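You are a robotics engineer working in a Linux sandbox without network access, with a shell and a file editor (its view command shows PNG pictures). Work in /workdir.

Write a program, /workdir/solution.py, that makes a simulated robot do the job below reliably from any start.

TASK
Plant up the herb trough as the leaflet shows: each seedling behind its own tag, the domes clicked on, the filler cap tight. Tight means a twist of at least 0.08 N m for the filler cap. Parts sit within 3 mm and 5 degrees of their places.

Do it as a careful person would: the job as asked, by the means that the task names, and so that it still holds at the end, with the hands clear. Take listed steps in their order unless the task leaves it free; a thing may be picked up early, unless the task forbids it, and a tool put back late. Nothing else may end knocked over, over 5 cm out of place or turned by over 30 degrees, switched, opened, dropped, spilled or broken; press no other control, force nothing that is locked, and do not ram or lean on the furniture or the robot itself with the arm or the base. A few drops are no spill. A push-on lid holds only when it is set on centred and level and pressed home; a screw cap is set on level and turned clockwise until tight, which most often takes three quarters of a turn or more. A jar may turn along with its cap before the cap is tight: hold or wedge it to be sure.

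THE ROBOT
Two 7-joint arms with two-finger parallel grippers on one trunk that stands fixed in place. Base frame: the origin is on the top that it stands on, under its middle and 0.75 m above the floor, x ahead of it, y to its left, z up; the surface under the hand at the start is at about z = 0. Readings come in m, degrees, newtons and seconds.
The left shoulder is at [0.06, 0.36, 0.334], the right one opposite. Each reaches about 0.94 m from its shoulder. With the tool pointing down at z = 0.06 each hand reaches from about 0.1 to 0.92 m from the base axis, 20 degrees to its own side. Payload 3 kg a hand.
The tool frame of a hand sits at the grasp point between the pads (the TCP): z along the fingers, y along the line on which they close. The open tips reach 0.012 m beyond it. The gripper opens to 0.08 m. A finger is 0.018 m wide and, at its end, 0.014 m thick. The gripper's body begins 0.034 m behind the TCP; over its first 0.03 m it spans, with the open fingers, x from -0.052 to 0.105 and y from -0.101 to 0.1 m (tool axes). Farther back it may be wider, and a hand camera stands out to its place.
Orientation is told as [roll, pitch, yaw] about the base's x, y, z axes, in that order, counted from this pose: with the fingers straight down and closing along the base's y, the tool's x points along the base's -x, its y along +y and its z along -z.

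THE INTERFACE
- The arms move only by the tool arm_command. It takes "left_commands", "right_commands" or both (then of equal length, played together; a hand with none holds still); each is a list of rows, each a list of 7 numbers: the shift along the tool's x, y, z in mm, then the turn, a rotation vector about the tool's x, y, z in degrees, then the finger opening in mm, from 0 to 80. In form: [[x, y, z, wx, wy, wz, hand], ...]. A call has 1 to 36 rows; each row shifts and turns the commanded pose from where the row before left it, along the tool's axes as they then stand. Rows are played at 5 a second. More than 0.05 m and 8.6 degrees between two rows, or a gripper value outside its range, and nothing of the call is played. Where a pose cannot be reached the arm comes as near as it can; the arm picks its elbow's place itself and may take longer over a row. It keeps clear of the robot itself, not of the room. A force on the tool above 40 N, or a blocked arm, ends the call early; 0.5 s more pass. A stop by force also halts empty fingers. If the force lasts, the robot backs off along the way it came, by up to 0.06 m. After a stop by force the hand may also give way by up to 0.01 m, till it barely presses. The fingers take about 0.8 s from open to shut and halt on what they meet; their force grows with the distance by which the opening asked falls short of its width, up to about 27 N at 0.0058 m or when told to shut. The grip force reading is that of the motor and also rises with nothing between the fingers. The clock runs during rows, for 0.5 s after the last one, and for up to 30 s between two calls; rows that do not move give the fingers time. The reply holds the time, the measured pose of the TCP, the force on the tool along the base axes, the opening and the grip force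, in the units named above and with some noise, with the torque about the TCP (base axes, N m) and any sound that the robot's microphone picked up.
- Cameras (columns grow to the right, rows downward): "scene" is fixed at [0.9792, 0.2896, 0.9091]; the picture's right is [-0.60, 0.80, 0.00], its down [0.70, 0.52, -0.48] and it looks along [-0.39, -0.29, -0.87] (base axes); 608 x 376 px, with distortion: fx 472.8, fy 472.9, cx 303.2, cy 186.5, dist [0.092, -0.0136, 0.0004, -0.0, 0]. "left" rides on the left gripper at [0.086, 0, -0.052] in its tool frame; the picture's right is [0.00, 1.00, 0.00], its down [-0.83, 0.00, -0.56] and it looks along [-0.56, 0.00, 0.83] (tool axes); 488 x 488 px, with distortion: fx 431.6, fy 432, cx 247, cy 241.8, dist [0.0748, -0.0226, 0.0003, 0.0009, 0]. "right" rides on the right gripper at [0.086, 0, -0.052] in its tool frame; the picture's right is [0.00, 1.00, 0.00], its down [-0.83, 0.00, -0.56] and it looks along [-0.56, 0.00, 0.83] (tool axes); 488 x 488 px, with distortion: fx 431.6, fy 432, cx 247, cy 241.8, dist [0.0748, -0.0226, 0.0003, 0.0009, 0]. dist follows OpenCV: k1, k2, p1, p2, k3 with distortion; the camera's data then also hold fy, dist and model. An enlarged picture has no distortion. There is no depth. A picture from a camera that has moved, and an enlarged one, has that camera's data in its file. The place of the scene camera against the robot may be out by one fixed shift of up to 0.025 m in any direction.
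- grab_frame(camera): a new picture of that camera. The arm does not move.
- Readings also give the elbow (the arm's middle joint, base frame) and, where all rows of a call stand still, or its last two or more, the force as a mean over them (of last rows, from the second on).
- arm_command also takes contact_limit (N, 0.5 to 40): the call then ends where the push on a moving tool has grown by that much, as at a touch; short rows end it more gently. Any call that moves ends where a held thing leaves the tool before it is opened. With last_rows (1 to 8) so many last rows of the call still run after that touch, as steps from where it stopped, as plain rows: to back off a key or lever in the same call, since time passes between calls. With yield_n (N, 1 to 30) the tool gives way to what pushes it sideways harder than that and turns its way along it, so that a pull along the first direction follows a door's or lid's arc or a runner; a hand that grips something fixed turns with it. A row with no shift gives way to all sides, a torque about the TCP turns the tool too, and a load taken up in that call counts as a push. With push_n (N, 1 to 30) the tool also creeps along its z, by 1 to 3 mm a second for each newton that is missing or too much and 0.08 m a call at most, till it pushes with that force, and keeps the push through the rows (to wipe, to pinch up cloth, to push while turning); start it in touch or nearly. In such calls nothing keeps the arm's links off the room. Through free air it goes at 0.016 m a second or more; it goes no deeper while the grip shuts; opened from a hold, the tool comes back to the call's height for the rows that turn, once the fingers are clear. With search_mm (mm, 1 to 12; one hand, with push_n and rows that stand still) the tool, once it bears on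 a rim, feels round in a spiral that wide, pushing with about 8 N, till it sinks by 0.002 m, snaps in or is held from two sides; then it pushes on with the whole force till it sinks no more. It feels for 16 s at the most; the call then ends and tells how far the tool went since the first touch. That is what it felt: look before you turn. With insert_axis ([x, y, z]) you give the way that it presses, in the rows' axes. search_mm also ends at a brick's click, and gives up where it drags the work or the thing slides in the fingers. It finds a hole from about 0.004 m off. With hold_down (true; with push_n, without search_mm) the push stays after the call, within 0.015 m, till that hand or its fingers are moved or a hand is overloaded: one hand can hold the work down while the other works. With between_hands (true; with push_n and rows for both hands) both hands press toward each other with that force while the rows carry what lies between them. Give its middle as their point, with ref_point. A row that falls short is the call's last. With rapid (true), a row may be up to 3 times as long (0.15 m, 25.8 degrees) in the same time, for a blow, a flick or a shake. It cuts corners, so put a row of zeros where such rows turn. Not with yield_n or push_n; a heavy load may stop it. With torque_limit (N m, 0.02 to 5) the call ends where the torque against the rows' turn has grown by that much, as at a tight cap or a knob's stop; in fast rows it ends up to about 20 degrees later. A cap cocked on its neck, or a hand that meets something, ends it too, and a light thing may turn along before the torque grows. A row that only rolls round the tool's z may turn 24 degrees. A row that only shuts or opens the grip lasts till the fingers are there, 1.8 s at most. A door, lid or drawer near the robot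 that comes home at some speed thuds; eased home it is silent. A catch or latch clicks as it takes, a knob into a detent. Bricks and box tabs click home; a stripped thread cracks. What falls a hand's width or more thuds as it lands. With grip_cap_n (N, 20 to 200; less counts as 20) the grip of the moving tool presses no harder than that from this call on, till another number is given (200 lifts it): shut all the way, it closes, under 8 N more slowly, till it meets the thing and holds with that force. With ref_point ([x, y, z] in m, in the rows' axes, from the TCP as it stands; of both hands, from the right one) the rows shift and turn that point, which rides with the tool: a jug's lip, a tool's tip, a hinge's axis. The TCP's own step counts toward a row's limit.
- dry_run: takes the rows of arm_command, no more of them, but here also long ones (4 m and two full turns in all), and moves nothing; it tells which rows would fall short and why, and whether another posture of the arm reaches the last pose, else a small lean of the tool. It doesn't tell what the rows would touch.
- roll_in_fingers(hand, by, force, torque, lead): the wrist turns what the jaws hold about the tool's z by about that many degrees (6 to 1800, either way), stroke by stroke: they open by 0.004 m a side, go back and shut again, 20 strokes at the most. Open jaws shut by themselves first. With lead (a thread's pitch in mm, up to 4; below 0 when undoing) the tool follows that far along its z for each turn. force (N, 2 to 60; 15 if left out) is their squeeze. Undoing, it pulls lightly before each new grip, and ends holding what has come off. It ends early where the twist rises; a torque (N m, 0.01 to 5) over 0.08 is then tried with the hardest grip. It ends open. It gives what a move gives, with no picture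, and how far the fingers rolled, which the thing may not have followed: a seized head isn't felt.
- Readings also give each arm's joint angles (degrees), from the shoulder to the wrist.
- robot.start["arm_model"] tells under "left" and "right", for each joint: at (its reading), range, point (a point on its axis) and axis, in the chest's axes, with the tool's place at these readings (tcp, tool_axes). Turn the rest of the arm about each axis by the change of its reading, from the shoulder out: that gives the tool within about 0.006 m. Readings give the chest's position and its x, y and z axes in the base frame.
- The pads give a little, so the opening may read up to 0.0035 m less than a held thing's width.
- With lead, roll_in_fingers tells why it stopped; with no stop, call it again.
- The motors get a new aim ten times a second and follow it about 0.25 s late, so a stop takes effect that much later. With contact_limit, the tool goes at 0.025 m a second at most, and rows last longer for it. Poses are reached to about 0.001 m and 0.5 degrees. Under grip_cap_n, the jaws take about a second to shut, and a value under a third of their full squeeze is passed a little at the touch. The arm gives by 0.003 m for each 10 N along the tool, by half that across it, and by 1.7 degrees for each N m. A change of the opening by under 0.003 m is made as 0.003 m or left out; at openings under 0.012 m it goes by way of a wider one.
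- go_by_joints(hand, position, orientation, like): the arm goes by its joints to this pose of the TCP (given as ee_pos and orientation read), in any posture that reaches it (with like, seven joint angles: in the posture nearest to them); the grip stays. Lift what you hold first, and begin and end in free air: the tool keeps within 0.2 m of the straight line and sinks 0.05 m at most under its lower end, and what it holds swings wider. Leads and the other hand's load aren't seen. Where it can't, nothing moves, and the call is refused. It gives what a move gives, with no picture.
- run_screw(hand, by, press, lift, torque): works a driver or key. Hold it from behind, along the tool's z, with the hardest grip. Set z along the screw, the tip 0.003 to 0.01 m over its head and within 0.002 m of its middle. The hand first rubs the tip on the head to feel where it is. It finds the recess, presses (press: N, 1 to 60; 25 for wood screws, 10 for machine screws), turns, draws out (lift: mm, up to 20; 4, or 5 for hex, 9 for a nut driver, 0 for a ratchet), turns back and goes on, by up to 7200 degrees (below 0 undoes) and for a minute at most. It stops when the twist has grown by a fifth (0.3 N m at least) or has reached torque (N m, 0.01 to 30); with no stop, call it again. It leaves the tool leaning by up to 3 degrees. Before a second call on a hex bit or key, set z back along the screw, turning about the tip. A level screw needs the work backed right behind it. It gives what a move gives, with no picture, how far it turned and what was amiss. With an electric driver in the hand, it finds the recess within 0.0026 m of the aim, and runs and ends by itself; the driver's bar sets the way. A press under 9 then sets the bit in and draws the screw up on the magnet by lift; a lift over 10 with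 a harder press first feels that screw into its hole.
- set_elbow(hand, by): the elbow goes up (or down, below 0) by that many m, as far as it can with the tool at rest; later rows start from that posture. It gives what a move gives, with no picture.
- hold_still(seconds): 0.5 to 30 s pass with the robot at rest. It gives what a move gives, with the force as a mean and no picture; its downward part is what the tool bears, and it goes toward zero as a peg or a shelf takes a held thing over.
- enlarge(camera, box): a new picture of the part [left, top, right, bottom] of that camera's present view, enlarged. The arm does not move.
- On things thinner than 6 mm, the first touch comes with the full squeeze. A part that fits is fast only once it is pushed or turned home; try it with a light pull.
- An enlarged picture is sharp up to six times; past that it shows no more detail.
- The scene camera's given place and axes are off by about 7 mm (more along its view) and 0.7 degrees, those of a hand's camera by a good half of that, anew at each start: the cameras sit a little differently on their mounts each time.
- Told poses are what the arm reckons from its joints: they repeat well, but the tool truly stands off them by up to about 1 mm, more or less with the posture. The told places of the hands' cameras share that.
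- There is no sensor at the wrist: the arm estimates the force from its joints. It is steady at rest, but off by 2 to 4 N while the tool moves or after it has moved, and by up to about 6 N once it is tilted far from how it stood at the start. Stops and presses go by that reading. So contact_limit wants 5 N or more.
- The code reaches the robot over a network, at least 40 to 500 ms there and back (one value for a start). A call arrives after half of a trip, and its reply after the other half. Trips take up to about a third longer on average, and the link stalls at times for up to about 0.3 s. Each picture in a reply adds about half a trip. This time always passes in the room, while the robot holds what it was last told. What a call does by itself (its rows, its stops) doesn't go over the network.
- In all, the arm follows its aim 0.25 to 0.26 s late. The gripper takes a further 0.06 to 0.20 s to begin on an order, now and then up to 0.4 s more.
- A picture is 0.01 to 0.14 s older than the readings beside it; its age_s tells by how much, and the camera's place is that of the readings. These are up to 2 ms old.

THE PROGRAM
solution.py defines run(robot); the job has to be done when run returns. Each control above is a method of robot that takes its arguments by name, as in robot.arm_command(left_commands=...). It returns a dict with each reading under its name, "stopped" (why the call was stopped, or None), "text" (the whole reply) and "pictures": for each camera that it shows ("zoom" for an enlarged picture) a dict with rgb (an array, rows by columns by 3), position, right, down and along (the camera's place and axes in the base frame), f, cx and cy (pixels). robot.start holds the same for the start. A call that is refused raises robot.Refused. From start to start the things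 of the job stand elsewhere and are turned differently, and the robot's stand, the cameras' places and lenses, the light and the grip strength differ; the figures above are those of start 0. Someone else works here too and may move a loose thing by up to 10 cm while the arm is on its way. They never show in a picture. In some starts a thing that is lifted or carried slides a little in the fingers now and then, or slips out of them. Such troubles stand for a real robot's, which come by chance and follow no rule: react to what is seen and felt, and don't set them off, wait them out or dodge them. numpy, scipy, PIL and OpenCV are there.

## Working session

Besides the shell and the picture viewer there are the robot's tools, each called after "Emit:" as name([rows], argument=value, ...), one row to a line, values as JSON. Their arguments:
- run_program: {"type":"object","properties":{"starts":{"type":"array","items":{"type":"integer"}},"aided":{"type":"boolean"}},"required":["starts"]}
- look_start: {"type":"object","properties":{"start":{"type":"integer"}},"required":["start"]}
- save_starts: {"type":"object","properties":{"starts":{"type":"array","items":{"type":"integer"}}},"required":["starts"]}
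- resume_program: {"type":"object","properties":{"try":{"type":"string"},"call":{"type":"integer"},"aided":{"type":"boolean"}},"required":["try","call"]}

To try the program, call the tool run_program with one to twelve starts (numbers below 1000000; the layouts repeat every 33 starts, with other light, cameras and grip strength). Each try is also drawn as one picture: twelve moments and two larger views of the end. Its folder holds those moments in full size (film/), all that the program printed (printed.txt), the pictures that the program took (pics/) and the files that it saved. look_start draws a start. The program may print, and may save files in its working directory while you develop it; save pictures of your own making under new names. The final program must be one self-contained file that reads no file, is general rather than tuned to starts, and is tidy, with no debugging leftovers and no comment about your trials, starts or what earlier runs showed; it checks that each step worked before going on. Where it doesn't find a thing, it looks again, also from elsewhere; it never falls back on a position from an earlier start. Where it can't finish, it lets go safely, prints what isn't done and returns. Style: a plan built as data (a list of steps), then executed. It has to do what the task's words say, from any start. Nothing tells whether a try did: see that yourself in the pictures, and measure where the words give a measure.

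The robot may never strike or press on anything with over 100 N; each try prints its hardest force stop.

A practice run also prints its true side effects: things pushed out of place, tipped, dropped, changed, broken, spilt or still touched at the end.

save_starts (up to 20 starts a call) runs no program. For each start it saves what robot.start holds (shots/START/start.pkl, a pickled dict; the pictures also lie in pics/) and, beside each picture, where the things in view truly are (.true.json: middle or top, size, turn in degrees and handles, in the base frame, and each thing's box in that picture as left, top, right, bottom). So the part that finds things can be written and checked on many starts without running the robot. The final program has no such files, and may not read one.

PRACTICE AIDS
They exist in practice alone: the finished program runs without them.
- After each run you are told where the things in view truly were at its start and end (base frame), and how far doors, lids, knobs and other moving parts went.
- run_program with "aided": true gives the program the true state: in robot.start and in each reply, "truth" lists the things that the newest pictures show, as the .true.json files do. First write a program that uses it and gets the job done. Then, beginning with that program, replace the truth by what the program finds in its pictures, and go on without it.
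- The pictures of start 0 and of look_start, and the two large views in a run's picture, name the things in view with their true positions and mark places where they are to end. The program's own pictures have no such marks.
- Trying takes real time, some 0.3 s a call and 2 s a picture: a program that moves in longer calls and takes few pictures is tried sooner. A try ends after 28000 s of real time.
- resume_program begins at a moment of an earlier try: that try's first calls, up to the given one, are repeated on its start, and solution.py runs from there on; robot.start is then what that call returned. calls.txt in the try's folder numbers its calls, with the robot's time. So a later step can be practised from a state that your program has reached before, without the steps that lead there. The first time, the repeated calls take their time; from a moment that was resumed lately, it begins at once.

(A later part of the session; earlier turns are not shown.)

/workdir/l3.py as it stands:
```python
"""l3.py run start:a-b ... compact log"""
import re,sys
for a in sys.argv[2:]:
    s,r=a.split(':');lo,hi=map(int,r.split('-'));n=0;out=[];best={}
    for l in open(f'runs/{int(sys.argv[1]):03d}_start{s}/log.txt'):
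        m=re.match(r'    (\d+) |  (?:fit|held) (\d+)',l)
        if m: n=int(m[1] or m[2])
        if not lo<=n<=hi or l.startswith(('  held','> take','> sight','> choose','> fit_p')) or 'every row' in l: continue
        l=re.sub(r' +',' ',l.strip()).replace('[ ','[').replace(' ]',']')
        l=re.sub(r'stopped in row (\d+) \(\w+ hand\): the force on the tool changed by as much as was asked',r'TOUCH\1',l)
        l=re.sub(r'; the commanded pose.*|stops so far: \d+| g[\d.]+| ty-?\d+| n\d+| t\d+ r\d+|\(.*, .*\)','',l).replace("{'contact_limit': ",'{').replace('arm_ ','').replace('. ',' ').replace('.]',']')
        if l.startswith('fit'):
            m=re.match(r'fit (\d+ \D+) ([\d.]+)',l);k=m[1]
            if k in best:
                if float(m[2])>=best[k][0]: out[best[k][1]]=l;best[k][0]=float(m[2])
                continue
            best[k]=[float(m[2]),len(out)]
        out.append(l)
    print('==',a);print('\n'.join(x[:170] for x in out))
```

Emit:
run_program(starts=[23,24,25,26,27,29,30,31], aided=true)

```text
start 23: the program ran to its end; ended at 3593 s after 1425 calls; force stops 0; side effects: none; picture: runs/034_start23/film.png
truly, at the start (base frame, m): herb trough middle [0.503, -0.065, 0.031], turned 97.0 degrees; pot deck middle [0.466, -0.524, 0.022], turned 25.0 degrees; wick pot middle [0.699, -0.204, 0.027], turned -81.0 degrees; basil seedling middle [0.554, 0.248, 0.036], turned 85.0 degrees; basil tag middle [0.641, 0.326, 0.025], turned 85.0 degrees; wick pot middle [0.483, -0.341, 0.032], turned 87.0 degrees; chive seedling middle [0.574, 0.343, 0.038], turned -173.0 degrees; chive tag middle [0.626, 0.157, 0.025], turned 85.0 degrees; wick pot middle [0.565, -0.316, 0.032], turned -168.0 degrees; red kale seedling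 middle [0.547, 0.164, 0.035], turned 85.0 degrees; red kale tag middle [0.634, 0.241, 0.025], turned 85.0 degrees; filler cap middle [0.487, -0.272, 0.013], turned 87.0 degrees; clear dome middle [0.452, 0.172, 0.047], turned 85.0 degrees; clear dome middle [0.459, 0.257, 0.047], turned 85.0 degrees; clear dome middle [0.467, 0.341, 0.047], turned 85.0 degrees; parts tray middle [0.544, 0.249, 0.012], turned 85.0 degrees
truly, at the end (base frame, m): herb trough middle [0.503, -0.066, 0.031], turned 97.0 degrees; pot deck middle [0.503, -0.067, 0.067], turned 97.0 degrees; wick pot middle [0.506, -0.158, 0.048], turned -59.0 degrees; basil seedling middle [0.506, -0.157, 0.079], turned -124.0 degrees; basil tag middle [0.542, -0.124, 0.064], turned 114.0 degrees; wick pot middle [0.488, -0.018, 0.048], turned 145.0 degrees; chive seedling middle [0.497, -0.087, 0.081], turned 77.0 degrees; chive tag middle [0.567, 0.078, 0.002], turned 150.0 degrees; wick pot middle [0.497, -0.087, 0.048], turned -140.0 degrees; red kale seedling middle [0.488, -0.018, 0.078], turned 74.0 degrees; red kale tag middle [0.593, -0.028, 0.002], turned -52.0 degrees; filler cap middle [0.481, 0.039, 0.069], turned -112.0 degrees; clear dome middle [0.56, 0.28, 0.047], turned 39.0 degrees; clear dome middle [0.451, 0.258, 0.047], turned 85.0 degrees; clear dome middle [0.465, 0.341, 0.047], turned 84.0 degrees; orange walking shorts middle [0.313, 0.624, 0.028], its own corners (two of the hem, then the upper outer ends) [[0.278, 0.651, 0.001], [0.278, 0.556, 0.001], [0.263, 0.544, 0.044], [0.252, 0.672, 0.011]], the middle of its top edge [0.297, 0.542, 0.051], 22% lying open
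169 DEV DROP 5 0.49
170 basil seedling: dropped
225 basil seedling: the basil seedling is not where it was
248 basil seedling: the hand met something on its way to the basil seedling
289 basil seedling: the basil seedling is not where it was
481 DEV DROP 6 0.39
482 chive seedling: dropped
809 red kale seedling: the red kale seedling is out of reach
927 DEV DROP 7 0.79
928 red kale seedling: dropped
1113 DEV DROP 8 0.85
1114 basil tag: dropped
1138 basil tag: the hand met something on its way to the basil tag
1158 basil tag: the hand met something on its way to the basil tag
1180 basil tag: the hand met something on its way to the basil tag
1203 basil tag: the fingers did not close on the basil tag
1204 FAILED 8
1220 DEV DROP 9 0.32
1221 chive tag: dropped
1252 chive tag: the hand met something on its way to the chive tag
1273 chive tag: the hand met something on its way to the chive tag
1296 chive tag: the hand met something on its way to the chive tag
1318 chive tag: the hand met something on its way to the chive tag
1319 FAILED 9
1333 DEV DROP 10 0.68
1334 red kale tag: dropped
1358 red kale tag: the hand met something on its way to the basil tag
1379 red kale tag: the hand met something on its way to the chive tag
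1400 red kale tag: the hand met something on its way to the basil tag
1422 red kale tag: the hand met something on its way to the basil tag
1423 FAILED 10
1425 All done.

start 24: the program ran to its end; ended at 5234 s after 1677 calls; force stops 0; side effects: none; picture: runs/034_start24/film.png
truly, at the start (base frame, m): herb trough middle [0.513, -0.056, 0.031], turned 90.0 degrees; pot deck middle [0.469, -0.448, 0.025], turned 7.0 degrees; wick pot middle [0.672, -0.444, 0.032], turned -52.0 degrees; basil seedling middle [0.564, 0.257, 0.036], turned 88.0 degrees; basil tag middle [0.648, 0.339, 0.025], turned 88.0 degrees; wick pot middle [0.546, -0.343, 0.032], turned 93.0 degrees; chive seedling middle [0.568, 0.342, 0.038], turned 88.0 degrees; chive tag middle [0.641, 0.169, 0.025], turned 88.0 degrees; wick pot middle [0.445, -0.29, 0.032], turned -59.0 degrees; red kale seedling middle [0.559, 0.158, 0.035], turned 0.0 degrees; red kale tag middle [0.644, 0.254, 0.025], turned 88.0 degrees; filler cap middle [0.535, -0.269, 0.013], turned -92.0 degrees; clear dome middle [0.466, 0.176, 0.047], turned 88.0 degrees; clear dome middle [0.469, 0.261, 0.047], turned 88.0 degrees; clear dome middle [0.473, 0.346, 0.047], turned 88.0 degrees; parts tray middle [0.554, 0.258, 0.012], turned 88.0 degrees
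truly, at the end (base frame, m): herb trough middle [0.513, -0.056, 0.031], turned 90.0 degrees; pot deck middle [0.512, -0.056, 0.067], turned 90.0 degrees; wick pot middle [0.504, -0.007, 0.048], turned -34.0 degrees; basil seedling middle [0.361, -0.135, 0.016], turned -8.0 degrees; basil tag middle [0.573, -0.002, 0.015], turned 90.0 degrees; wick pot middle [0.504, -0.077, 0.048], turned 113.0 degrees; chive seedling middle [0.507, 0.102, 0.016], turned -90.0 degrees; chive tag middle [0.595, 0.074, 0.002], turned 84.0 degrees; wick pot middle [0.504, -0.146, 0.048], turned 3.0 degrees; red kale seedling middle [0.505, -0.007, 0.078], turned -119.0 degrees; red kale tag middle [0.644, 0.254, 0.025], turned 88.0 degrees; filler cap middle [0.535, -0.269, 0.013], turned -92.0 degrees; clear dome middle [0.58, 0.3, 0.047], turned 131.0 degrees; clear dome middle [0.469, 0.261, 0.047], turned 88.0 degrees; clear dome middle [0.473, 0.346, 0.047], turned 88.0 degrees; orange walking shorts middle [0.276, 0.617, 0.028], its own corners (two of the hem, then the upper outer ends) [[0.239, 0.64, 0.001], [0.246, 0.546, 0.001], [0.232, 0.533, 0.044], [0.21, 0.659, 0.011]], the middle of its top edge [0.267, 0.534, 0.051], 22% lying open
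141 DEV DROP 5 0.72
142 basil seedling: dropped
160 basil seedling: the basil seedling is out of reach
174 basil seedling: the basil seedling is out of reach
188 basil seedling: the basil seedling is out of reach
202 basil seedling: the basil seedling is out of reach
203 FAILED 5
224 DEV DROP 6 0.47
225 chive seedling: dropped
322 chive seedling: the chive seedling is not to be seen
378 chive seedling: the chive seedling is not to be seen
471 chive seedling: the chive seedling is out of reach
490 chive seedling: the chive seedling is out of reach
491 FAILED 6
510 DEV DROP 7 0.28
511 red kale seedling: dropped
563 DEV DROP 8 0.60
564 basil tag: dropped
623 basil tag: the basil tag is not to be seen
729 basil tag: the basil tag is not to be seen
898 basil tag: the basil tag is not to be seen
1031 basil tag: the basil tag is not to be seen
1031 FAILED 8
1045 DEV DROP 9 0.40
1046 chive tag: dropped
1068 chive tag: the chive tag is out of reach
1083 chive tag: the chive tag is out of reach
1098 chive tag: the chive tag is out of reach
1113 chive tag: the chive tag is out of reach
1114 FAILED 9
1221 red kale tag: the red kale tag is out of reach
1334 red kale tag: the red kale tag is out of reach
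1447 red kale tag: the red kale tag is out of reach
1560 red kale tag: the red kale tag is out of reach
1673 red kale tag: the red kale tag is out of reach
1675 FAILED 10
1677 All done.

start 25: the program ran to its end; ended at 2342 s after 817 calls; force stops 0; side effects: none; picture: runs/034_start25/film.png
truly, at the start (base frame, m): herb trough middle [0.525, -0.008, 0.031], turned 85.0 degrees; pot deck middle [0.497, -0.406, 0.025], turned 180.0 degrees; wick pot middle [0.655, -0.158, 0.027], turned -145.0 degrees; basil seedling middle [0.519, 0.312, 0.036], turned 89.0 degrees; basil tag middle [0.6, 0.396, 0.025], turned 89.0 degrees; wick pot middle [0.532, -0.277, 0.032], turned 88.0 degrees; chive seedling middle [0.522, 0.38, 0.038], turned 152.0 degrees; chive tag middle [0.599, 0.226, 0.025], turned 89.0 degrees; wick pot middle [0.412, -0.239, 0.032], turned 72.0 degrees; red kale seedling middle [0.533, 0.232, 0.035], turned -51.0 degrees; red kale tag middle [0.599, 0.311, 0.025], turned 89.0 degrees; filler cap middle [0.534, -0.208, 0.013], turned 88.0 degrees; clear dome middle [0.424, 0.228, 0.047], turned 89.0 degrees; clear dome middle [0.424, 0.313, 0.047], turned 89.0 degrees; clear dome middle [0.425, 0.398, 0.047], turned 89.0 degrees; herb trough leaflet middle [0.227, -0.037, 0.133], turned 87.0 degrees
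truly, at the end (base frame, m): herb trough middle [0.525, -0.008, 0.031], turned 85.0 degrees; pot deck middle [0.526, -0.008, 0.067], turned 85.0 degrees; wick pot middle [0.509, -0.097, 0.048], turned -120.0 degrees; basil seedling middle [0.509, -0.097, 0.079], turned 38.0 degrees; basil tag middle [0.562, 0.153, 0.002], turned 151.0 degrees; wick pot middle [0.521, 0.043, 0.048], turned 156.0 degrees; chive seedling middle [0.516, -0.026, 0.081], turned -137.0 degrees; chive tag middle [0.622, 0.093, 0.002], turned -15.0 degrees; wick pot middle [0.516, -0.026, 0.048], turned 112.0 degrees; red kale seedling middle [0.529, 0.2, 0.023], turned 8.0 degrees; red kale tag middle [0.585, 0.187, 0.011], turned 125.0 degrees; filler cap middle [0.527, 0.101, 0.069], turned -70.0 degrees; clear dome middle [0.539, 0.359, 0.047], turned 61.0 degrees; clear dome middle [0.437, 0.308, 0.047], turned 91.0 degrees; clear dome middle [0.436, 0.393, 0.047], turned 91.0 degrees; folded shorts middle [0.515, 0.705, 0.024], turned 91.0 degrees
161 DEV DROP 5 0.63
162 basil seedling: dropped
229 DEV DROP 6 0.25
230 chive seedling: dropped
295 DEV DROP 7 0.67
296 red kale seedling: dropped
320 red kale seedling: the red kale seedling is not where it was
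355 red kale seedling: stopped in row 3 (left hand): the arm was blocked (upper arm on something outside); the commanded pose is now the measured one
398 red kale seedling: stopped in row 16 (left hand): the arm was blocked (upper arm on something outside); the commanded pose is now the measured one
441 red kale seedling: stopped in row 15 (left hand): the arm was blocked (upper arm on something outside); the commanded pose is now the measured one
452 FAILED 7
465 DEV DROP 8 0.42
466 basil tag: dropped
507 basil tag: the hand met something on its way to the red kale seedling
559 basil tag: stopped in row 13 (left hand): the arm was blocked (upper arm on something outside); the commanded pose is now the measured one
591 basil tag: the hand met something on its way to the red kale seedling
631 basil tag: stopped in row 18 (left hand): the arm was blocked (upper arm on something outside); the commanded pose is now the measured one
632 FAILED 8
646 DEV DROP 9 0.43
647 chive tag: dropped
665 chive tag: the chive tag is out of reach
680 chive tag: the chive tag is out of reach
695 chive tag: the chive tag is out of reach
705 chive tag: stopped in row 11 (left hand): the arm was blocked (upper arm on something outside); the commanded pose is now the measured one
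706 FAILED 9
740 DEV DROP 10 0.46
741 red kale tag: dropped
754 red kale tag: stopped in row 19 (left hand): the arm was blocked (upper arm on something outside); the commanded pose is now the measured one
779 red kale tag: the fingers did not close on the red kale tag
789 red kale tag: stopped in row 18 (left hand): the arm was blocked (upper arm on something outside); the commanded pose is now the measured one
814 red kale tag: the fingers did not close on the red kale tag
815 FAILED 10
817 All done.

start 26: the program ran to its end; ended at 2290 s after 1054 calls; force stops 1, the hardest at 40 N; side effects: none; picture: runs/034_start26/film.png
truly, at the start (base frame, m): herb trough middle [0.525, -0.067, 0.031], turned 88.0 degrees; pot deck middle [0.5, -0.483, 0.025], turned 21.0 degrees; wick pot middle [0.636, -0.346, 0.032], turned 93.0 degrees; basil seedling middle [0.562, 0.261, 0.036], turned 81.0 degrees; basil tag middle [0.655, 0.332, 0.025], turned 81.0 degrees; wick pot middle [0.546, -0.35, 0.032], turned 93.0 degrees; chive seedling middle [0.56, 0.338, 0.038], turned -21.0 degrees; chive tag middle [0.627, 0.164, 0.025], turned 81.0 degrees; wick pot middle [0.438, -0.299, 0.032], turned 58.0 degrees; red kale seedling middle [0.548, 0.177, 0.035], turned 81.0 degrees; red kale tag middle [0.641, 0.248, 0.025], turned 81.0 degrees; filler cap middle [0.526, -0.271, 0.013], turned -57.0 degrees; clear dome middle [0.455, 0.193, 0.047], turned 81.0 degrees; clear dome middle [0.468, 0.277, 0.047], turned 81.0 degrees; clear dome middle [0.482, 0.361, 0.047], turned 81.0 degrees; parts tray middle [0.552, 0.263, 0.012], turned 81.0 degrees
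truly, at the end (base frame, m): herb trough middle [0.524, -0.067, 0.031], turned 89.0 degrees; pot deck middle [0.524, -0.068, 0.067], turned 89.0 degrees; wick pot middle [0.518, -0.017, 0.048], turned 101.0 degrees; basil seedling middle [0.514, -0.156, 0.079], turned 64.0 degrees; basil tag middle [0.56, -0.159, 0.07], turned -92.0 degrees; wick pot middle [0.515, -0.087, 0.048], turned 106.0 degrees; chive seedling middle [0.515, -0.086, 0.081], turned -140.0 degrees; chive tag middle [0.626, 0.145, 0.027], turned -98.0 degrees; wick pot middle [0.514, -0.157, 0.048], turned 111.0 degrees; red kale seedling middle [0.518, -0.017, 0.078], turned 151.0 degrees; red kale tag middle [0.666, -0.017, 0.002], turned 13.0 degrees; filler cap middle [0.526, -0.267, 0.013], turned -56.0 degrees; clear dome middle [0.455, 0.193, 0.047], turned 81.0 degrees; clear dome middle [0.468, 0.277, 0.047], turned 81.0 degrees; clear dome middle [0.483, 0.36, 0.047], turned 81.0 degrees; orange walking shorts middle [0.269, 0.609, 0.028], its own corners (two of the hem, then the upper outer ends) [[0.231, 0.632, 0.001], [0.24, 0.538, 0.001], [0.226, 0.525, 0.044], [0.203, 0.652, 0.011]], the middle of its top edge [0.26, 0.526, 0.051], 22% lying open
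140 DEV DROP 5 0.14
141 basil seedling: dropped
206 DEV DROP 6 0.36
207 chive seedling: dropped
364 DEV DROP 7 0.84
365 red kale seedling: dropped
443 DEV DROP 8 0.50
444 basil tag: dropped
548 DEV DROP 9 0.15
549 chive tag: dropped
631 chive tag: the chive tag is not to be seen
741 chive tag: the chive tag is not to be seen
851 chive tag: the chive tag is not to be seen
961 chive tag: the chive tag is not to be seen
961 FAILED 9
974 DEV DROP 10 0.63
975 red kale tag: dropped
987 red kale tag: stopped in row 4 (right hand): the arm was blocked (upper arm on something outside); the commanded pose is now the measured one
997 red kale tag: stopped in row 16 (right hand): the arm was blocked; the commanded pose is now the measured one
1023 red kale tag: the red kale tag has slipped out of the fingers
1050 red kale tag: the red kale tag has slipped out of the fingers
1051 FAILED 10
1054 All done.

start 27: the program ran to its end; ended at 1220 s after 500 calls; force stops 0; side effects: none; picture: runs/034_start27/film.png
truly, at the start (base frame, m): herb trough middle [0.498, 0.043, 0.031], turned 94.0 degrees; pot deck middle [0.426, -0.356, 0.024], turned -8.0 degrees; wick pot middle [0.412, -0.21, 0.032], turned 176.0 degrees; basil seedling middle [0.489, 0.363, 0.036], turned 98.0 degrees; basil tag middle [0.556, 0.458, 0.025], turned 98.0 degrees; wick pot middle [0.524, -0.227, 0.032], turned 93.0 degrees; chive seedling middle [0.477, 0.447, 0.038], turned 98.0 degrees; chive tag middle [0.58, 0.289, 0.025], turned 98.0 degrees; wick pot middle [0.615, -0.151, 0.032], turned 95.0 degrees; red kale seedling middle [0.484, 0.285, 0.035], turned -11.0 degrees; red kale tag middle [0.568, 0.374, 0.025], turned 98.0 degrees; filler cap middle [0.52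, -0.158, 0.013], turned 93.0 degrees; clear dome middle [0.406, 0.265, 0.047], turned 98.0 degrees; clear dome middle [0.395, 0.349, 0.047], turned 98.0 degrees; clear dome middle [0.383, 0.434, 0.047], turned 98.0 degrees; parts tray middle [0.479, 0.361, 0.012], turned 98.0 degrees
truly, at the end (base frame, m): herb trough middle [0.498, 0.043, 0.031], turned 94.0 degrees; pot deck middle [0.497, 0.042, 0.067], turned 94.0 degrees; wick pot middle [0.491, 0.022, 0.048], turned -88.0 degrees; basil seedling middle [0.496, -0.047, 0.079], turned 57.0 degrees; basil tag middle [0.545, 0.008, 0.076], turned 94.0 degrees; wick pot middle [0.485, 0.092, 0.048], turned 103.0 degrees; chive seedling middle [0.491, 0.022, 0.081], turned 146.0 degrees; chive tag middle [0.577, 0.294, 0.025], turned 98.0 degrees; wick pot middle [0.496, -0.048, 0.048], turned 99.0 degrees; red kale seedling middle [0.485, 0.092, 0.078], turned 56.0 degrees; red kale tag middle [0.532, 0.095, 0.07], turned -85.0 degrees; filler cap middle [0.482, 0.149, 0.069], turned -65.0 degrees; clear dome middle [0.404, 0.27, 0.047], turned 98.0 degrees; clear dome middle [0.392, 0.354, 0.047], turned 98.0 degrees; clear dome middle [0.38, 0.438, 0.047], turned 98.0 degrees; folded shorts middle [0.434, 0.745, 0.024], turned 97.0 degrees
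113 pot: the pot is not where it was
259 DEV DROP 8 0.73
260 basil tag: dropped
277 basil tag: the basil tag is out of reach
290 basil tag: the basil tag is out of reach
302 basil tag: the basil tag is out of reach
314 basil tag: the basil tag is out of reach
314 FAILED 8
316 chive tag: the chive tag is out of reach
321 chive tag: the chive tag is out of reach
326 chive tag: the chive tag is out of reach
331 chive tag: the chive tag is out of reach
336 chive tag: the chive tag is out of reach
337 FAILED 9
351 DEV DROP 10 0.32
352 red kale tag: dropped
437 red kale tag: the red kale tag did not go down into its seat
444 red kale tag: the red kale tag did not go down into its seat
453 red kale tag: the red kale tag did not go down into its seat
460 red kale tag: the red kale tag did not go down into its seat
500 All done.

start 29: the program ran to its end; ended at 1657 s after 625 calls; force stops 0; side effects: none; picture: runs/034_start29/film.png
truly, at the start (base frame, m): herb trough middle [0.541, -0.044, 0.031], turned 98.0 degrees; pot deck middle [0.585, -0.413, 0.025], turned -177.0 degrees; wick pot middle [0.487, -0.254, 0.032], turned 41.0 degrees; basil seedling middle [0.534, 0.279, 0.036], turned 91.0 degrees; basil tag middle [0.613, 0.365, 0.025], turned 91.0 degrees; chive seedling middle [0.533, 0.364, 0.038], turned 91.0 degrees; chive tag middle [0.615, 0.195, 0.025], turned 91.0 degrees; wick pot middle [0.487, -0.539, 0.027], turned 109.0 degrees; red kale seedling middle [0.535, 0.194, 0.035], turned 91.0 degrees; red kale tag middle [0.614, 0.28, 0.025], turned 91.0 degrees; clear dome middle [0.44, 0.192, 0.047], turned 91.0 degrees; clear dome middle [0.422, 0.273, 0.034], turned 180.0 degrees; clear dome middle [0.438, 0.362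, 0.047], turned 91.0 degrees; parts tray middle [0.524, 0.279, 0.012], turned 91.0 degrees; folded shorts middle [0.52, 0.67, 0.024], turned 94.0 degrees; folded shorts middle [0.538, 0.686, 0.008], turned 91.0 degrees
truly, at the end (base frame, m): herb trough middle [0.535, -0.043, 0.031], turned 97.0 degrees; pot deck middle [0.534, -0.042, 0.067], turned 97.0 degrees; wick pot middle [0.537, -0.132, 0.048], turned 98.0 degrees; basil seedling middle [0.537, -0.132, 0.079], turned -2.0 degrees; basil tag middle [0.737, -0.028, 0.002], turned -4.0 degrees; wick pot middle [0.528, -0.062, 0.048], turned 113.0 degrees; chive seedling middle [0.528, -0.061, 0.081], turned 134.0 degrees; chive tag middle [0.573, -0.057, 0.07], turned -82.0 degrees; wick pot middle [0.52, 0.007, 0.048], turned 173.0 degrees; red kale seedling middle [0.52, 0.008, 0.078], turned 58.0 degrees; red kale tag middle [0.531, 0.122, 0.002], turned -89.0 degrees; filler cap middle [0.513, 0.064, 0.069], turned -73.0 degrees; clear dome middle [0.539, 0.319, 0.047], turned 144.0 degrees; clear dome middle [0.422, 0.302, 0.034], turned 90.0 degrees; clear dome middle [0.438, 0.362, 0.047], turned 91.0 degrees; orange walking shorts middle [0.248, 0.619, 0.028], its own corners (two of the hem, then the upper outer ends) [[0.209, 0.64, 0.001], [0.222, 0.546, 0.001], [0.209, 0.533, 0.044], [0.18, 0.658, 0.011]], the middle of its top edge [0.243, 0.535, 0.051], 22% lying open
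85 pot: the pot is not where it was
243 DEV DROP 8 0.78
244 basil tag: dropped
261 basil tag: the basil tag is out of reach
273 basil tag: the basil tag is out of reach
285 basil tag: the basil tag is out of reach
297 basil tag: the basil tag is out of reach
297 FAILED 8
312 DEV DROP 9 0.29
313 chive tag: dropped
379 chive tag: the chive tag did not go down into its seat
391 chive tag: the trough is not where it was
404 chive tag: the chive tag is out of reach
416 chive tag: the chive tag is out of reach
428 chive tag: the chive tag is out of reach
428 FAILED 9
442 DEV DROP 10 0.44
443 red kale tag: dropped
530 red kale tag: the fingers did not close on the red kale tag
552 red kale tag: the red kale tag is not where it was
605 red kale tag: the fingers did not close on the red kale tag
622 red kale tag: the red kale tag is out of reach
623 FAILED 10
625 All done.

start 30: the program ran to its end; ended at 1393 s after 510 calls; force stops 0; side effects: none; picture: runs/034_start30/film.png
truly, at the start (base frame, m): herb trough middle [0.469, 0.014, 0.031], turned 91.0 degrees; pot deck middle [0.592, -0.394, 0.025], turned -177.0 degrees; wick pot middle [0.663, -0.235, 0.032], turned -167.0 degrees; basil seedling middle [0.503, 0.349, 0.036], turned 101.0 degrees; basil tag middle [0.565, 0.448, 0.025], turned 101.0 degrees; wick pot middle [0.546, -0.264, 0.032], turned 93.0 degrees; chive seedling middle [0.486, 0.432, 0.038], turned 101.0 degrees; chive tag middle [0.598, 0.281, 0.025], turned 101.0 degrees; wick pot middle [0.31, -0.337, 0.027], turned -95.0 degrees; red kale seedling middle [0.512, 0.279, 0.035], turned 61.0 degrees; red kale tag middle [0.581, 0.364, 0.025], turned 101.0 degrees; filler cap middle [0.542, -0.195, 0.013],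 turned 93.0 degrees; clear dome middle [0.426, 0.247, 0.047], turned 101.0 degrees; clear dome middle [0.41, 0.331, 0.047], turned 101.0 degrees; clear dome middle [0.393, 0.414, 0.047], turned 101.0 degrees; folded shorts middle [0.465, 0.723, 0.024], turned 95.0 degrees
truly, at the end (base frame, m): herb trough middle [0.469, 0.014, 0.031], turned 91.0 degrees; pot deck middle [0.469, 0.013, 0.067], turned 91.0 degrees; wick pot middle [0.461, -0.007, 0.048], turned -164.0 degrees; basil seedling middle [0.463, -0.076, 0.079], turned 54.0 degrees; basil tag middle [0.551, 0.061, 0.002], turned -78.0 degrees; wick pot middle [0.462, -0.076, 0.048], turned 108.0 degrees; chive seedling middle [0.461, -0.006, 0.081], turned 144.0 degrees; chive tag middle [0.55, 0.128, 0.002], turned 68.0 degrees; wick pot middle [0.461, 0.063, 0.048], turned -7.0 degrees; red kale seedling middle [0.461, 0.064, 0.078], turned 124.0 degrees; red kale tag middle [0.508, 0.072, 0.071], turned 134.0 degrees; filler cap middle [0.542, -0.195, 0.013], turned 93.0 degrees; clear dome middle [0.426, 0.247, 0.047], turned 101.0 degrees; clear dome middle [0.41, 0.331, 0.047], turned 101.0 degrees; clear dome middle [0.393, 0.414, 0.047], turned 101.0 degrees; folded shorts middle [0.465, 0.723, 0.024], turned 95.0 degrees
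113 pot: the pot is not where it was
233 DEV DROP 8 0.51
234 basil tag: dropped
262 basil tag: the fingers did not close on the basil tag
275 basil tag: the basil tag is out of reach
299 basil tag: the fingers did not close on the basil tag
323 basil tag: the fingers did not close on the basil tag
324 FAILED 8
339 DEV DROP 9 0.47
340 chive tag: dropped
358 chive tag: the chive tag is out of reach
371 chive tag: the chive tag is out of reach
384 chive tag: the chive tag is out of reach
397 chive tag: the chive tag is out of reach
398 FAILED 9
411 DEV DROP 10 0.76
412 red kale tag: dropped
436 red kale tag: the fingers did not close on the red kale tag
457 red kale tag: the red kale tag is not where it was
482 red kale tag: the fingers did not close on the red kale tag
507 red kale tag: the fingers did not close on the red kale tag
508 FAILED 10
510 All done.

start 31: the program ran to its end; ended at 1130 s after 496 calls; force stops 0; side effects: none; picture: runs/034_start31/film.png
truly, at the start (base frame, m): herb trough middle [0.526, -0.014, 0.031], turned 82.0 degrees; pot deck middle [0.592, -0.412, 0.025], turned -178.0 degrees; wick pot middle [0.679, -0.022, 0.027], turned 31.0 degrees; basil seedling middle [0.54, 0.311, 0.036], turned 96.0 degrees; basil tag middle [0.611, 0.404, 0.025], turned 96.0 degrees; wick pot middle [0.547, -0.276, 0.032], turned 92.0 degrees; chive seedling middle [0.531, 0.396, 0.038], turned 96.0 degrees; chive tag middle [0.628, 0.235, 0.025], turned 96.0 degrees; wick pot middle [0.63, -0.252, 0.032], turned 20.0 degrees; red kale seedling middle [0.554, 0.219, 0.035], turned 58.0 degrees; red kale tag middle [0.62, 0.319, 0.025], turned 96.0 degrees; filler cap middle [0.545, -0.207, 0.013], turned 92.0 degrees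; clear dome middle [0.445, 0.212, 0.034], turned 38.0 degrees; clear dome middle [0.446, 0.301, 0.047], turned 96.0 degrees; clear dome middle [0.437, 0.386, 0.047], turned 96.0 degrees; parts tray middle [0.53, 0.31, 0.012], turned 96.0 degrees
truly, at the end (base frame, m): herb trough middle [0.527, -0.014, 0.031], turned 81.0 degrees; pot deck middle [0.528, -0.015, 0.067], turned 81.0 degrees; wick pot middle [0.506, -0.102, 0.048], turned 57.0 degrees; basil seedling middle [0.505, -0.102, 0.079], turned 44.0 degrees; basil tag middle [0.604, -0.017, 0.002], turned -101.0 degrees; wick pot middle [0.527, 0.036, 0.048], turned 149.0 degrees; chive seedling middle [0.516, -0.032, 0.081], turned 141.0 degrees; chive tag middle [0.562, -0.041, 0.07], turned 81.0 degrees; wick pot middle [0.516, -0.032, 0.048], turned 24.0 degrees; red kale seedling middle [0.527, 0.036, 0.078], turned 38.0 degrees; red kale tag middle [0.573, 0.029, 0.07], turned -99.0 degrees; filler cap middle [0.537, 0.093, 0.069], turned -109.0 degrees; clear dome middle [0.446, 0.212, 0.034], turned -52.0 degrees; clear dome middle [0.446, 0.301, 0.047], turned 96.0 degrees; clear dome middle [0.437, 0.385, 0.047], turned 96.0 degrees; folded shorts middle [0.502, 0.703, 0.024], turned 93.0 degrees
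249 DEV DROP 8 0.60
250 basil tag: dropped
286 basil tag: the fingers did not close on the basil tag
313 basil tag: the fingers did not close on the basil tag
342 basil tag: the basil tag is not to be seen
365 basil tag: the fingers did not close on the basil tag
366 FAILED 8
382 DEV DROP 9 0.16
383 chive tag: dropped
441 DEV DROP 10 0.72
442 red kale tag: dropped
496 All done.
```

```bash
cd /workdir; grep -h "blocked\|leant" runs/034_start*/log.txt | grep -v PRINT | sed -E 's/ +/ /g; s/the commanded pose is now the measured one//; s/stopped in row//' | cut -c1-330; python l3.py 34 25:296-356 | grep -v "^fit\|{8}" | cut -c1-110 | head -70
```

```text
 353 arm_ l 17 [ 496. -327.9 63. ] [-0.4 29.8 59.6] F [0.4 2.9 1.4] w30.2 g2.0 the left upper arm leant on something, up to 24 N
 355 arm_ l 3 [ 491.8 -329.8 72.8] [-0.7 30.1 59.3] F [0.2 2.5 0.7] w30.2 g1.8 the left upper arm leant on something, up to 43 N | hardest press of base, trunk or arm so far: 42 N | stops so far: 1 |  3 (left hand): the arm was blocked (upper arm on something outside);  [0.1951, 0.064, 0.362] [-103.9, -74.9, 133.7, 55.3, 82.5, 6
 398 arm_ l 16 [ 496.9 -330.5 78. ] [-0.6 30.4 59.7] F [0.6 3.6 1.7] w30.4 g1.4 the left upper arm leant on something, up to 45 N | hardest press of base, trunk or arm so far: 44 N | stops so far: 2 |  16 (left hand): the arm was blocked (upper arm on something outside);  [0.1947, 0.0641, 0.3549] [-103.2, -76.9, 129.0, 53.9, 86.
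 399 arm_ l 4 [ 497. -330.4 127.8] [-0.6 30.3 59.7] F [-0.4 2.7 0.9] w30.4 g1.8 the left upper arm leant on something, up to 28 N | hardest press of base, trunk or arm so far: 44 N | stops so far: 2
 441 arm_ l 16 [ 494.5 -329.4 94.9] [-0.6 29.8 59.8] F [-0.5 3.1 -1.4] w30.4 g1.6 the left upper arm leant on something, up to 40 N | hardest press of base, trunk or arm so far: 44 N | stops so far: 3 |  15 (left hand): the arm was blocked (upper arm on something outside);  [0.1851, 0.0589, 0.3609] [-100.2, -77.1, 123.0, 56.0, 9
 442 arm_ l 4 [ 495.5 -328.9 144.2] [-0.5 29.7 59.8] F [ 1.4 4. -1. ] w30.4 g1.8 the left upper arm leant on something, up to 6 N | hardest press of base, trunk or arm so far: 44 N | stops so far: 3
 530 arm_ l 6 {'contact_limit': 8} [525.6 209.6 27.1] [ -0.1 24.2 -84.6] F [1.6 1.1 1.1] w45.8 g0.1 the left forearm leant on something, up to 9 N | hardest press of base, trunk or arm so far: 44 N | stops so far: 3 [0.09, 0.0359, 0.3569] [-81.6, -80.8, 109.9, 123.6, 67.3, 62.8, -97.9]
 531 arm_ l 1 [525.7 209.5 27.1] [ -0.1 24.1 -84.6] F [1.7 1.3 1. ] w35.7 g0.0 the left forearm leant on something, up to 6 N | hardest press of base, trunk or arm so far: 44 N | stops so far: 3 [0.09, 0.0359, 0.3569] [-81.6, -80.8, 109.9, 123.6, 67.4, 62.8, -97.9]
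 532 arm_ l 1 [525.8 209.4 27. ] [ 0. 24.1 -84.5] F [1.9 1.1 1.1] w32.7 g2.8 the left forearm leant on something, up to 5 N | hardest press of base, trunk or arm so far: 44 N | stops so far: 3 [0.0909, 0.036, 0.3569] [-81.6, -80.8, 109.9, 123.6, 67.4, 62.8, -97.9]
 533 arm_ l 1 [525.3 209.7 27. ] [ 0. 24.1 -84.5] F [1.2 2. 1.5] w35.5 g0.1 the left forearm leant on something, up to 10 N | hardest press of base, trunk or arm so far: 44 N | stops so far: 3 [0.0898, 0.0361, 0.3571] [-81.5, -80.8, 109.9, 123.7, 67.5, 62.8, -97.9]
 534 arm_ l 1 [525.3 209.7 27.1] [ 0. 24.1 -84.5] F [1.3 2.2 1.5] w32.7 g3.5 the left forearm leant on something, up to 5 N | hardest press of base, trunk or arm so far: 44 N | stops so far: 3 [0.0898, 0.0361, 0.3571] [-81.5, -80.8, 109.9, 123.7, 67.5, 62.8, -97.9]
 535 arm_ l 1 [525.3 209.7 27. ] [ 0. 24.1 -84.5] F [1.3 2.1 1.6] w35.5 g0.0 the left forearm leant on something, up to 5 N | hardest press of base, trunk or arm so far: 44 N | stops so far: 3 [0.0898, 0.0361, 0.3571] [-81.5, -80.7, 109.9, 123.7, 67.5, 62.8, -97.9]
 536 arm_ l 1 [525.3 209.7 27. ] [ 0. 24.1 -84.5] F [1.3 2.2 1.6] w32.5 g2.9 the left forearm leant on something, up to 5 N | hardest press of base, trunk or arm so far: 44 N | stops so far: 3 [0.0898, 0.0361, 0.3571] [-81.5, -80.7, 109.9, 123.7, 67.5, 62.8, -97.9]
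 537 arm_ l 1 [525.3 209.7 27. ] [ 0. 24.1 -84.5] F [1.3 2.2 1.7] w36.5 g0.0 the left forearm leant on something, up to 5 N | hardest press of base, trunk or arm so far: 44 N | stops so far: 3 [0.0898, 0.0361, 0.3571] [-81.5, -80.7, 109.9, 123.7, 67.5, 62.8, -97.9]
 538 arm_ l 1 [525.3 209.7 27. ] [ 0. 24.1 -84.5] F [1.3 2.1 1.7] w32.5 g3.1 the left forearm leant on something, up to 5 N | hardest press of base, trunk or arm so far: 44 N | stops so far: 3 [0.0898, 0.0361, 0.3571] [-81.5, -80.8, 109.9, 123.7, 67.5, 62.8, -97.9]
 539 arm_ l 1 [525.3 209.7 27. ] [ 0. 24.1 -84.5] F [1.3 2.2 1.6] w36.5 g0.1 the left forearm leant on something, up to 5 N | hardest press of base, trunk or arm so far: 44 N | stops so far: 3 [0.0898, 0.0361, 0.3571] [-81.5, -80.7, 109.9, 123.7, 67.5, 62.8, -97.9]
 540 arm_ l 1 [525.3 209.7 27. ] [ 0. 24.1 -84.5] F [1.4 2.3 1.7] w32.3 g2.3 the left forearm leant on something, up to 5 N | hardest press of base, trunk or arm so far: 44 N | stops so far: 3 [0.0898, 0.0361, 0.3571] [-81.5, -80.7, 109.9, 123.7, 67.5, 62.8, -97.9]
 541 arm_ l 1 [525.3 209.7 27. ] [ 0. 24.1 -84.5] F [1.4 2.1 1.7] w36.3 g0.0 the left forearm leant on something, up to 5 N | hardest press of base, trunk or arm so far: 44 N | stops so far: 3 [0.0898, 0.0361, 0.3571] [-81.5, -80.8, 109.9, 123.7, 67.5, 62.8, -97.9]
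 542 arm_ l 1 [525.3 209.7 27.1] [ 0. 24.1 -84.5] F [1.4 2.4 1.7] w32.1 g3.4 the left forearm leant on something, up to 5 N | hardest press of base, trunk or arm so far: 44 N | stops so far: 3 [0.0898, 0.0361, 0.3571] [-81.5, -80.8, 109.9, 123.7, 67.5, 62.8, -97.9]
 543 arm_ l 1 [525.3 209.7 27. ] [ 0. 24.1 -84.5] F [1.5 2.3 1.6] w36.3 g0.1 the left forearm leant on something, up to 5 N | hardest press of base, trunk or arm so far: 44 N | stops so far: 3 [0.0898, 0.0361, 0.3571] [-81.5, -80.8, 109.9, 123.7, 67.5, 62.8, -97.9]
 544 arm_ l 1 [525.3 209.7 27.1] [ 0. 24.1 -84.5] F [1.3 2.2 1.7] w31.9 g2.8 the left forearm leant on something, up to 5 N | hardest press of base, trunk or arm so far: 44 N | stops so far: 3 [0.0898, 0.0361, 0.3571] [-81.5, -80.7, 109.9, 123.7, 67.5, 62.8, -97.9]
 545 arm_ l 1 [525.3 209.7 27. ] [ 0. 24.1 -84.5] F [1.5 2.2 1.7] w36.1 g0.1 the left forearm leant on something, up to 5 N | hardest press of base, trunk or arm so far: 44 N | stops so far: 3 [0.0898, 0.0361, 0.3571] [-81.5, -80.7, 109.9, 123.7, 67.5, 62.8, -97.9]
 546 arm_ l 1 [525.4 209.7 27.2] [ 0. 24.1 -84.5] F [1.5 2.1 1.6] w31.0 g0.0 the left forearm leant on something, up to 5 N | hardest press of base, trunk or arm so far: 44 N | stops so far: 3 |  1 (left hand): the held thing left the tool;  [0.0898, 0.0361, 0.3571] [-81.5, -80.7, 109.9, 123.7, 67.5, 62.8, -97.9]
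 547 arm_ l 3 [525.4 209.7 27.1] [ 0. 24.1 -84.5] F [1.3 2.2 1.7] w31.7 g2.0 the left forearm leant on something, up to 5 N | hardest press of base, trunk or arm so far: 44 N | stops so far: 3 [0.0898, 0.0361, 0.3571] [-81.5, -80.8, 109.9, 123.7, 67.5, 62.8, -97.9]
 548 arm_ l 1 [525.4 209.7 27.1] [ 0. 24.1 -84.5] F [1.3 2.4 1.5] w35.7 g0.0 the left forearm leant on something, up to 5 N | hardest press of base, trunk or arm so far: 44 N | stops so far: 3 [0.0898, 0.0361, 0.3571] [-81.5, -80.8, 109.9, 123.7, 67.5, 62.8, -97.9]
 549 arm_ l 1 [525.4 209.7 27.1] [ 0. 24.1 -84.5] F [1.2 2.2 1.6] w31.5 g2.3 the left forearm leant on something, up to 5 N | hardest press of base, trunk or arm so far: 44 N | stops so far: 3 [0.0898, 0.0361, 0.3571] [-81.5, -80.8, 109.9, 123.7, 67.5, 62.8, -97.9]
 550 arm_ l 1 [525.4 209.7 27.1] [ 0. 24.1 -84.5] F [1.3 2.2 1.6] w35.7 g0.1 the left forearm leant on something, up to 5 N | hardest press of base, trunk or arm so far: 44 N | stops so far: 3 [0.0898, 0.0361, 0.3571] [-81.5, -80.8, 109.9, 123.7, 67.5, 62.7, -97.9]
 551 arm_ l 1 [525.4 209.7 27. ] [ 0. 24.1 -84.5] F [1.4 2.3 1.7] w31.5 g2.4 the left forearm leant on something, up to 5 N | hardest press of base, trunk or arm so far: 44 N | stops so far: 3 [0.0898, 0.0361, 0.3571] [-81.5, -80.7, 109.9, 123.7, 67.5, 62.7, -97.9]
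 552 arm_ l 1 [525.4 209.7 27. ] [ 0. 24.1 -84.5] F [1.3 2.3 1.5] w35.5 g0.1 the left forearm leant on something, up to 5 N | hardest press of base, trunk or arm so far: 44 N | stops so far: 3 [0.0898, 0.0361, 0.3571] [-81.5, -80.7, 109.9, 123.7, 67.5, 62.7, -97.9]
 553 arm_ l 1 [525.4 209.7 27.2] [ 0. 24.1 -84.5] F [1.3 2.2 2. ] w29.6 g3.2 the left forearm leant on something, up to 5 N | hardest press of base, trunk or arm so far: 44 N | stops so far: 3 |  1 (left hand): the held thing left the tool;  [0.0898, 0.0361, 0.3571] [-81.5, -80.7, 109.9, 123.7, 67.5, 62.7, -97.9]
 554 arm_ l 3 [525.4 209.8 27.2] [ 0. 24.1 -84.5] F [1.6 2.3 2. ] w29.5 g3.0 the left forearm leant on something, up to 4 N | hardest press of base, trunk or arm so far: 44 N | stops so far: 3 [0.0898, 0.0361, 0.3571] [-81.5, -80.7, 109.9, 123.7, 67.5, 62.7, -97.9]
 555 arm_ l 6 {'contact_limit': 30} [525.4 209.9 49.1] [ 0. 24. -84.5] F [ 0.9 2. -1. ] w29.6 g3.7 the left forearm leant on something, up to 4 N | hardest press of base, trunk or arm so far: 44 N | stops so far: 3 [0.086, 0.0361, 0.3692] [-80.6, -79.2, 107.5, 124.8, 65.5, 63.9, -98.2]
 559 arm_ l 15 [ 489.4 -332.2 139.5] [-0.8 30.3 59.7] F [ 1.3 2.5 -1.1] w29.5 g3.2 the left upper arm leant on something, up to 51 N | hardest press of base, trunk or arm so far: 47 N | stops so far: 4 |  13 (left hand): the arm was blocked (upper arm on something outside);  [0.1671, 0.0541, 0.37] [-95.6, -78.1, 111.7, 58.9, 99.
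 589 arm_ l 8 {'contact_limit': 8} [527.9 196.2 47.5] [ 0.1 27.8 -84.3] F [1.6 2.4 2.3] w40.1 g0.2 the left forearm leant on something, up to 6 N | hardest press of base, trunk or arm so far: 47 N | stops so far: 4 [0.082, 0.0349, 0.3549] [-79.9, -81.7, 107.3, 121.7, 62.4, 66.1, -94.1]
 591 arm_ l 6 {'contact_limit': 8} [527.9 196. 47.1] [ -0.2 29. -85. ] F [0.9 2.3 0.9] w40.1 g0.2 the left forearm leant on something, up to 16 N | hardest press of base, trunk or arm so far: 47 N | stops so far: 4 |  3 (left hand): the force on the tool changed by as much as was asked; the commanded pose now lies on the row's l
 592 arm_ l 3 [529.8 172.1 90.5] [ 0.1 30. -84.4] F [ 0.6 3. -0.8] w40.1 g0.0 the left forearm leant on something, up to 13 N | hardest press of base, trunk or arm so far: 47 N | stops so far: 4 [0.074, 0.036, 0.372] [-78.1, -79.9, 102.8, 119.6, 56.0, 70.8, -90.8]
 631 arm_ l 27 [555.9 128.4 155.3] [10.2 8.8 15.6] F [-0.1 2.8 0.2] w79.4 g0.0 the left upper arm leant on something, up to 43 N | hardest press of base, trunk or arm so far: 47 N | stops so far: 5 |  18 (left hand): the arm was blocked (upper arm on something outside);  [0.1221, 0.0451, 0.393] [-86.2, -78.7, 91.8, 111.0, 69.7, 
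 705 arm_ l 23 [615.8 76. 169.2] [ 7. 13.4 -11.1] F [-0.9 4.1 1. ] w80.0 g0.0 the left upper arm leant on something, up to 47 N | hardest press of base, trunk or arm so far: 47 N | stops so far: 6 |  11 (left hand): the arm was blocked (upper arm on something outside);  [0.181, 0.061, 0.3859] [-97.2, -80.0, 92.3, 90.5, 69.1, 98.
 754 arm_ l 25 [564.3 157.4 157.2] [ 4.6 2.9 29.8] F [1.4 2.9 1.3] w80.0 g0.1 the left upper arm leant on something, up to 43 N | hardest press of base, trunk or arm so far: 47 N | stops so far: 7 |  19 (left hand): the arm was blocked (upper arm on something outside);  [0.115, 0.0442, 0.3972] [-85.0, -78.3, 91.0, 118.1, 75.9, 8
 789 arm_ l 25 [567.2 157.9 162.7] [ 5.2 3.5 27.3] F [-0.1 2.4 0.3] w80.0 g0.1 the left upper arm leant on something, up to 46 N | hardest press of base, trunk or arm so far: 47 N | stops so far: 8 |  18 (left hand): the arm was blocked (upper arm on something outside);  [0.1199, 0.0451, 0.3939] [-85.8, -78.9, 90.1, 116.8, 75.3,
 985 arm_ r 8 [649.4 -10.5 172.6] [ 0.1 14.9 46.1] F [ 2.6 0.7 -0.8] w80.0 g0.0 the right upper arm leant on something, up to 12 N
 987 arm_ r 21 [650.5 -10.9 173.2] [ 0.2 14.7 46.8] F [ 2.9 1.2 -1.7] w80.0 g0.1 the right upper arm leant on something, up to 20 N | stops so far: 1 |  4 (right hand): the arm was blocked (upper arm on something outside);  [0.222, -0.0791, 0.3748] [-105.3, -81.8, 92.5, 71.5, 71.3, 101.0, -44.4]
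 988 arm_ r 3 [658.4 -2.1 220.7] [ 0.2 14.8 46.7] F [ 2.1 1. -0.8] w80.0 g0.2 the right upper arm leant on something, up to 10 N | stops so far: 1
 993 arm_ r 8 [649.5 -10. 172.8] [ 0. 15.1 46. ] F [ 2.4 0.3 -0.4] w80.0 g0.0 the right upper arm leant on something, up to 18 N | stops so far: 1
 995 arm_ r 21 [681.8 -36.3 138.6] [ 0. 0. 121.2] F [ 1.8 1.5 -0.6] w80.0 g0.0 the right upper arm leant on something, up to 20 N | stops so far: 1
 997 arm_ r 33 [657.5 -11.2 140.8] [-0.2 -0.6 59.5] F [ 1.9 2.5 -1.3] w80.0 g0.1 the right upper arm leant on something, up to 45 N | hardest press of base, trunk or arm so far: 39 N | stops so far: 2 |  16 (right hand): the arm was blocked;  [0.1799, -0.0581, 0.3719] [-97.0, -81.5, 95.9, 88.2, 81.8, 84.0, -63.9]
 1007 arm_ r 33 [622. 23.7 137.6] [ -0.2 0. -29. ] F [ 2. 1.3 -0.4] w80.0 g0.0 the right upper arm leant on something, up to 34 N | hardest press of base, trunk or arm so far: 39 N | stops so far: 2
 1009 arm_ r 22 [645.1 -13.9 251.3] [ 0. 20. 45.6] F [ 3.7 2. -1.1] w80.0 g0.1 the right upper arm leant on something, up to 9 N | hardest press of base, trunk or arm so far: 39 N | stops so far: 2
 1034 arm_ r 33 [626.8 14.7 136.5] [ 0. 0.2 -30.2] F [ 2.1 0.8 -2.1] w80.0 g0.1 the right upper arm leant on something, up to 19 N | hardest press of base, trunk or arm so far: 39 N | stops so far: 3, the hardest at 40 N
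 1036 arm_ r 22 [649.8 -22.2 247.9] [-0.3 20. 45.3] F [ 2.6 0.1 -0.5] w80.0 g0.1 the right upper arm leant on something, up to 14 N | hardest press of base, trunk or arm so far: 39 N | stops so far: 3, the hardest at 40 N
== 25:296-356
296 l 22 [521 42.7 141.6] [0.4 0.1 -80.4] F [1.2 3.6 0.2] w30.2
PRINT red kale seedling: dropped
> recover
297 l 4 [521 42 190.7] [0.4 0.1 -80.4] F [1.1 2.1 -0.4] w30.2
299 l 23 [399.8 557.1 362.5] [0.2 0 0.1] F [-0.4 1.8 0.4] w30.2
300 r 25 [555.4 17.6 248.7] [0 34.2 37.1] F [-0.7 -2.2 0.9] w80.0
SAVE c301
302 r 25 [401.9 -558.6 361.7] [-0.4 0.4 0.3] F [2 -2.3 -0.9] w80.0
303 l 24 [556.7 16.5 237.3] [0.1 34.3 -34.4] F [-0.2 4.6 0.7] w80.0
scene red kale seedling [538.6 228.6 22.1] y-1.3 l[82 -1.9]
305 l 11 [579.8 216.6 236.9] [0.1 33.9 -15.4] F [-0.8 0.3 -0.7] w80.0
> inspect red kale seedling
307 l 10 [599.9 155.3 188.3] [-0.2 44.9 -33.6] F [-0.1 2.8 -0.6] w80.0
309 l 27 [507.1 169.1 169.1] [-0.1 -0.1 41.1] F [1.7 1.5 0.5] w80.0
311 l 33 [551 237.9 169.4] [0 -0.3 -108.8] F [0.4 1.3 0.4] w80.0
313 l 22 [521.6 207.5 281.2] [0.1 20 -34.4] F [-1.4 3 -0.6] w80.0
> make_room red kale seedling
> pick left red kale seedling at8 lean90
317 l 18 [550.7 217.7 80.2] [-11.1 -5.2 -91.2] F [1.8 -0.8 1.4] w46.0
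PRINT red kale seedling: the red kale seedling is not where it was
> recover
321 l 3 [555.2 219.5 100.2] [-11.3 -4.7 -91.7] F [1 1.4 0.2] w46.0
322 l 24 [400.9 557.5 360.6] [0.3 -0.2 0.2] F [1.3 1.6 -0.5] w46.0
323 r 25 [560.9 17.8 251] [-0.1 33.7 36.7] F [2.3 -2.5 0.5] w80.0
SAVE c324
325 r 25 [400.4 -558.9 358.6] [0 0.3 -0.1] F [2.8 -1.8 -2.1] w80.0
326 l 18 [580.2 216.4 237.1] [-0.3 33.9 -15.2] F [0.1 3.1 1.1] w80.0
> inspect red kale seedling
328 l 10 [598.8 156.1 186.3] [-0.1 44.8 -34.1] F [-0.3 1.3 0.7] w80.0
330 l 27 [506.2 169.4 166.5] [0.2 -0.2 41.4] F [1.1 2.8 2.1] w80.0
332 l 33 [551.3 239.2 166.8] [0.2 0.1 -108.6] F [-0.2 0.7 -0.1] w80.0
334 l 22 [521.1 208.7 278.7] [0.2 19.8 -33.7] F [0.1 1.9 -0.5] w80.0
> make_room red kale seedling
337 dry left hand would fall short: row 7 
> pick left red kale seedling at8 lean60
339 l 19 [547.3 185.9 75.9] [-11.9 24.3 -97.4] F [0.4 2 1.2] w46.0
344 l 1 [539.4 207.9 27.1] [-12.4 24.6 -97.5] F [-0.2 2.2 2] w35.9
345 l 1 [539.4 207.9 27.1] [-12.4 24.6 -97.5] F [-0.2 2.2 2.2] w32.5
346 l 1 [539.4 207.9 27.1] [-12.4 24.6 -97.5] F [-0.1 2.1 1.9] w36.5
347 l 1 [539.4 207.9 27.1] [-12.4 24.6 -97.5] F [-0.4 2.2 2.4] w30.6
348 l 3 [539.4 207.9 27.1] [-12.4 24.6 -97.5] F [-0.3 2.3 2.3] w30.2
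349 l 6 {30} [539.6 207.9 49.2] [-12.3 24.6 -97.5] F [0.5 2.8 -1.7] w30.2
350 l 3 [539.9 207.8 71.9] [-12.3 24.6 -97.5] F [-0.9 2.2 -0.7] w30.2
> set_down left
352 l 36 [501.4 -252.4 165.7] [-6.3 22.7 37.2] F [-0.4 4.5 1.2] w30.2
353 l 17 [496 -327.9 63] [-0.4 29.8 59.6] F [0.4 2.9 1.4] w30.2 the left upper arm leant on something, up to 2
355 l 3 [491.8 -329.8 72.8] [-0.7 30.1 59.3] F [0.2 2.5 0.7] w30.2 the left upper arm leant on something, up t
PRINT red kale seedling: stopped in row 3 (left hand): the arm was blocked (upper arm on something outside)
> recover
356 l 4 [492.1 -329.9 122.4] [-0.7 30.1 59.3] F [-0.9 3.1 0.3] w30.2 hardest press of base, trunk or arm so fa
```

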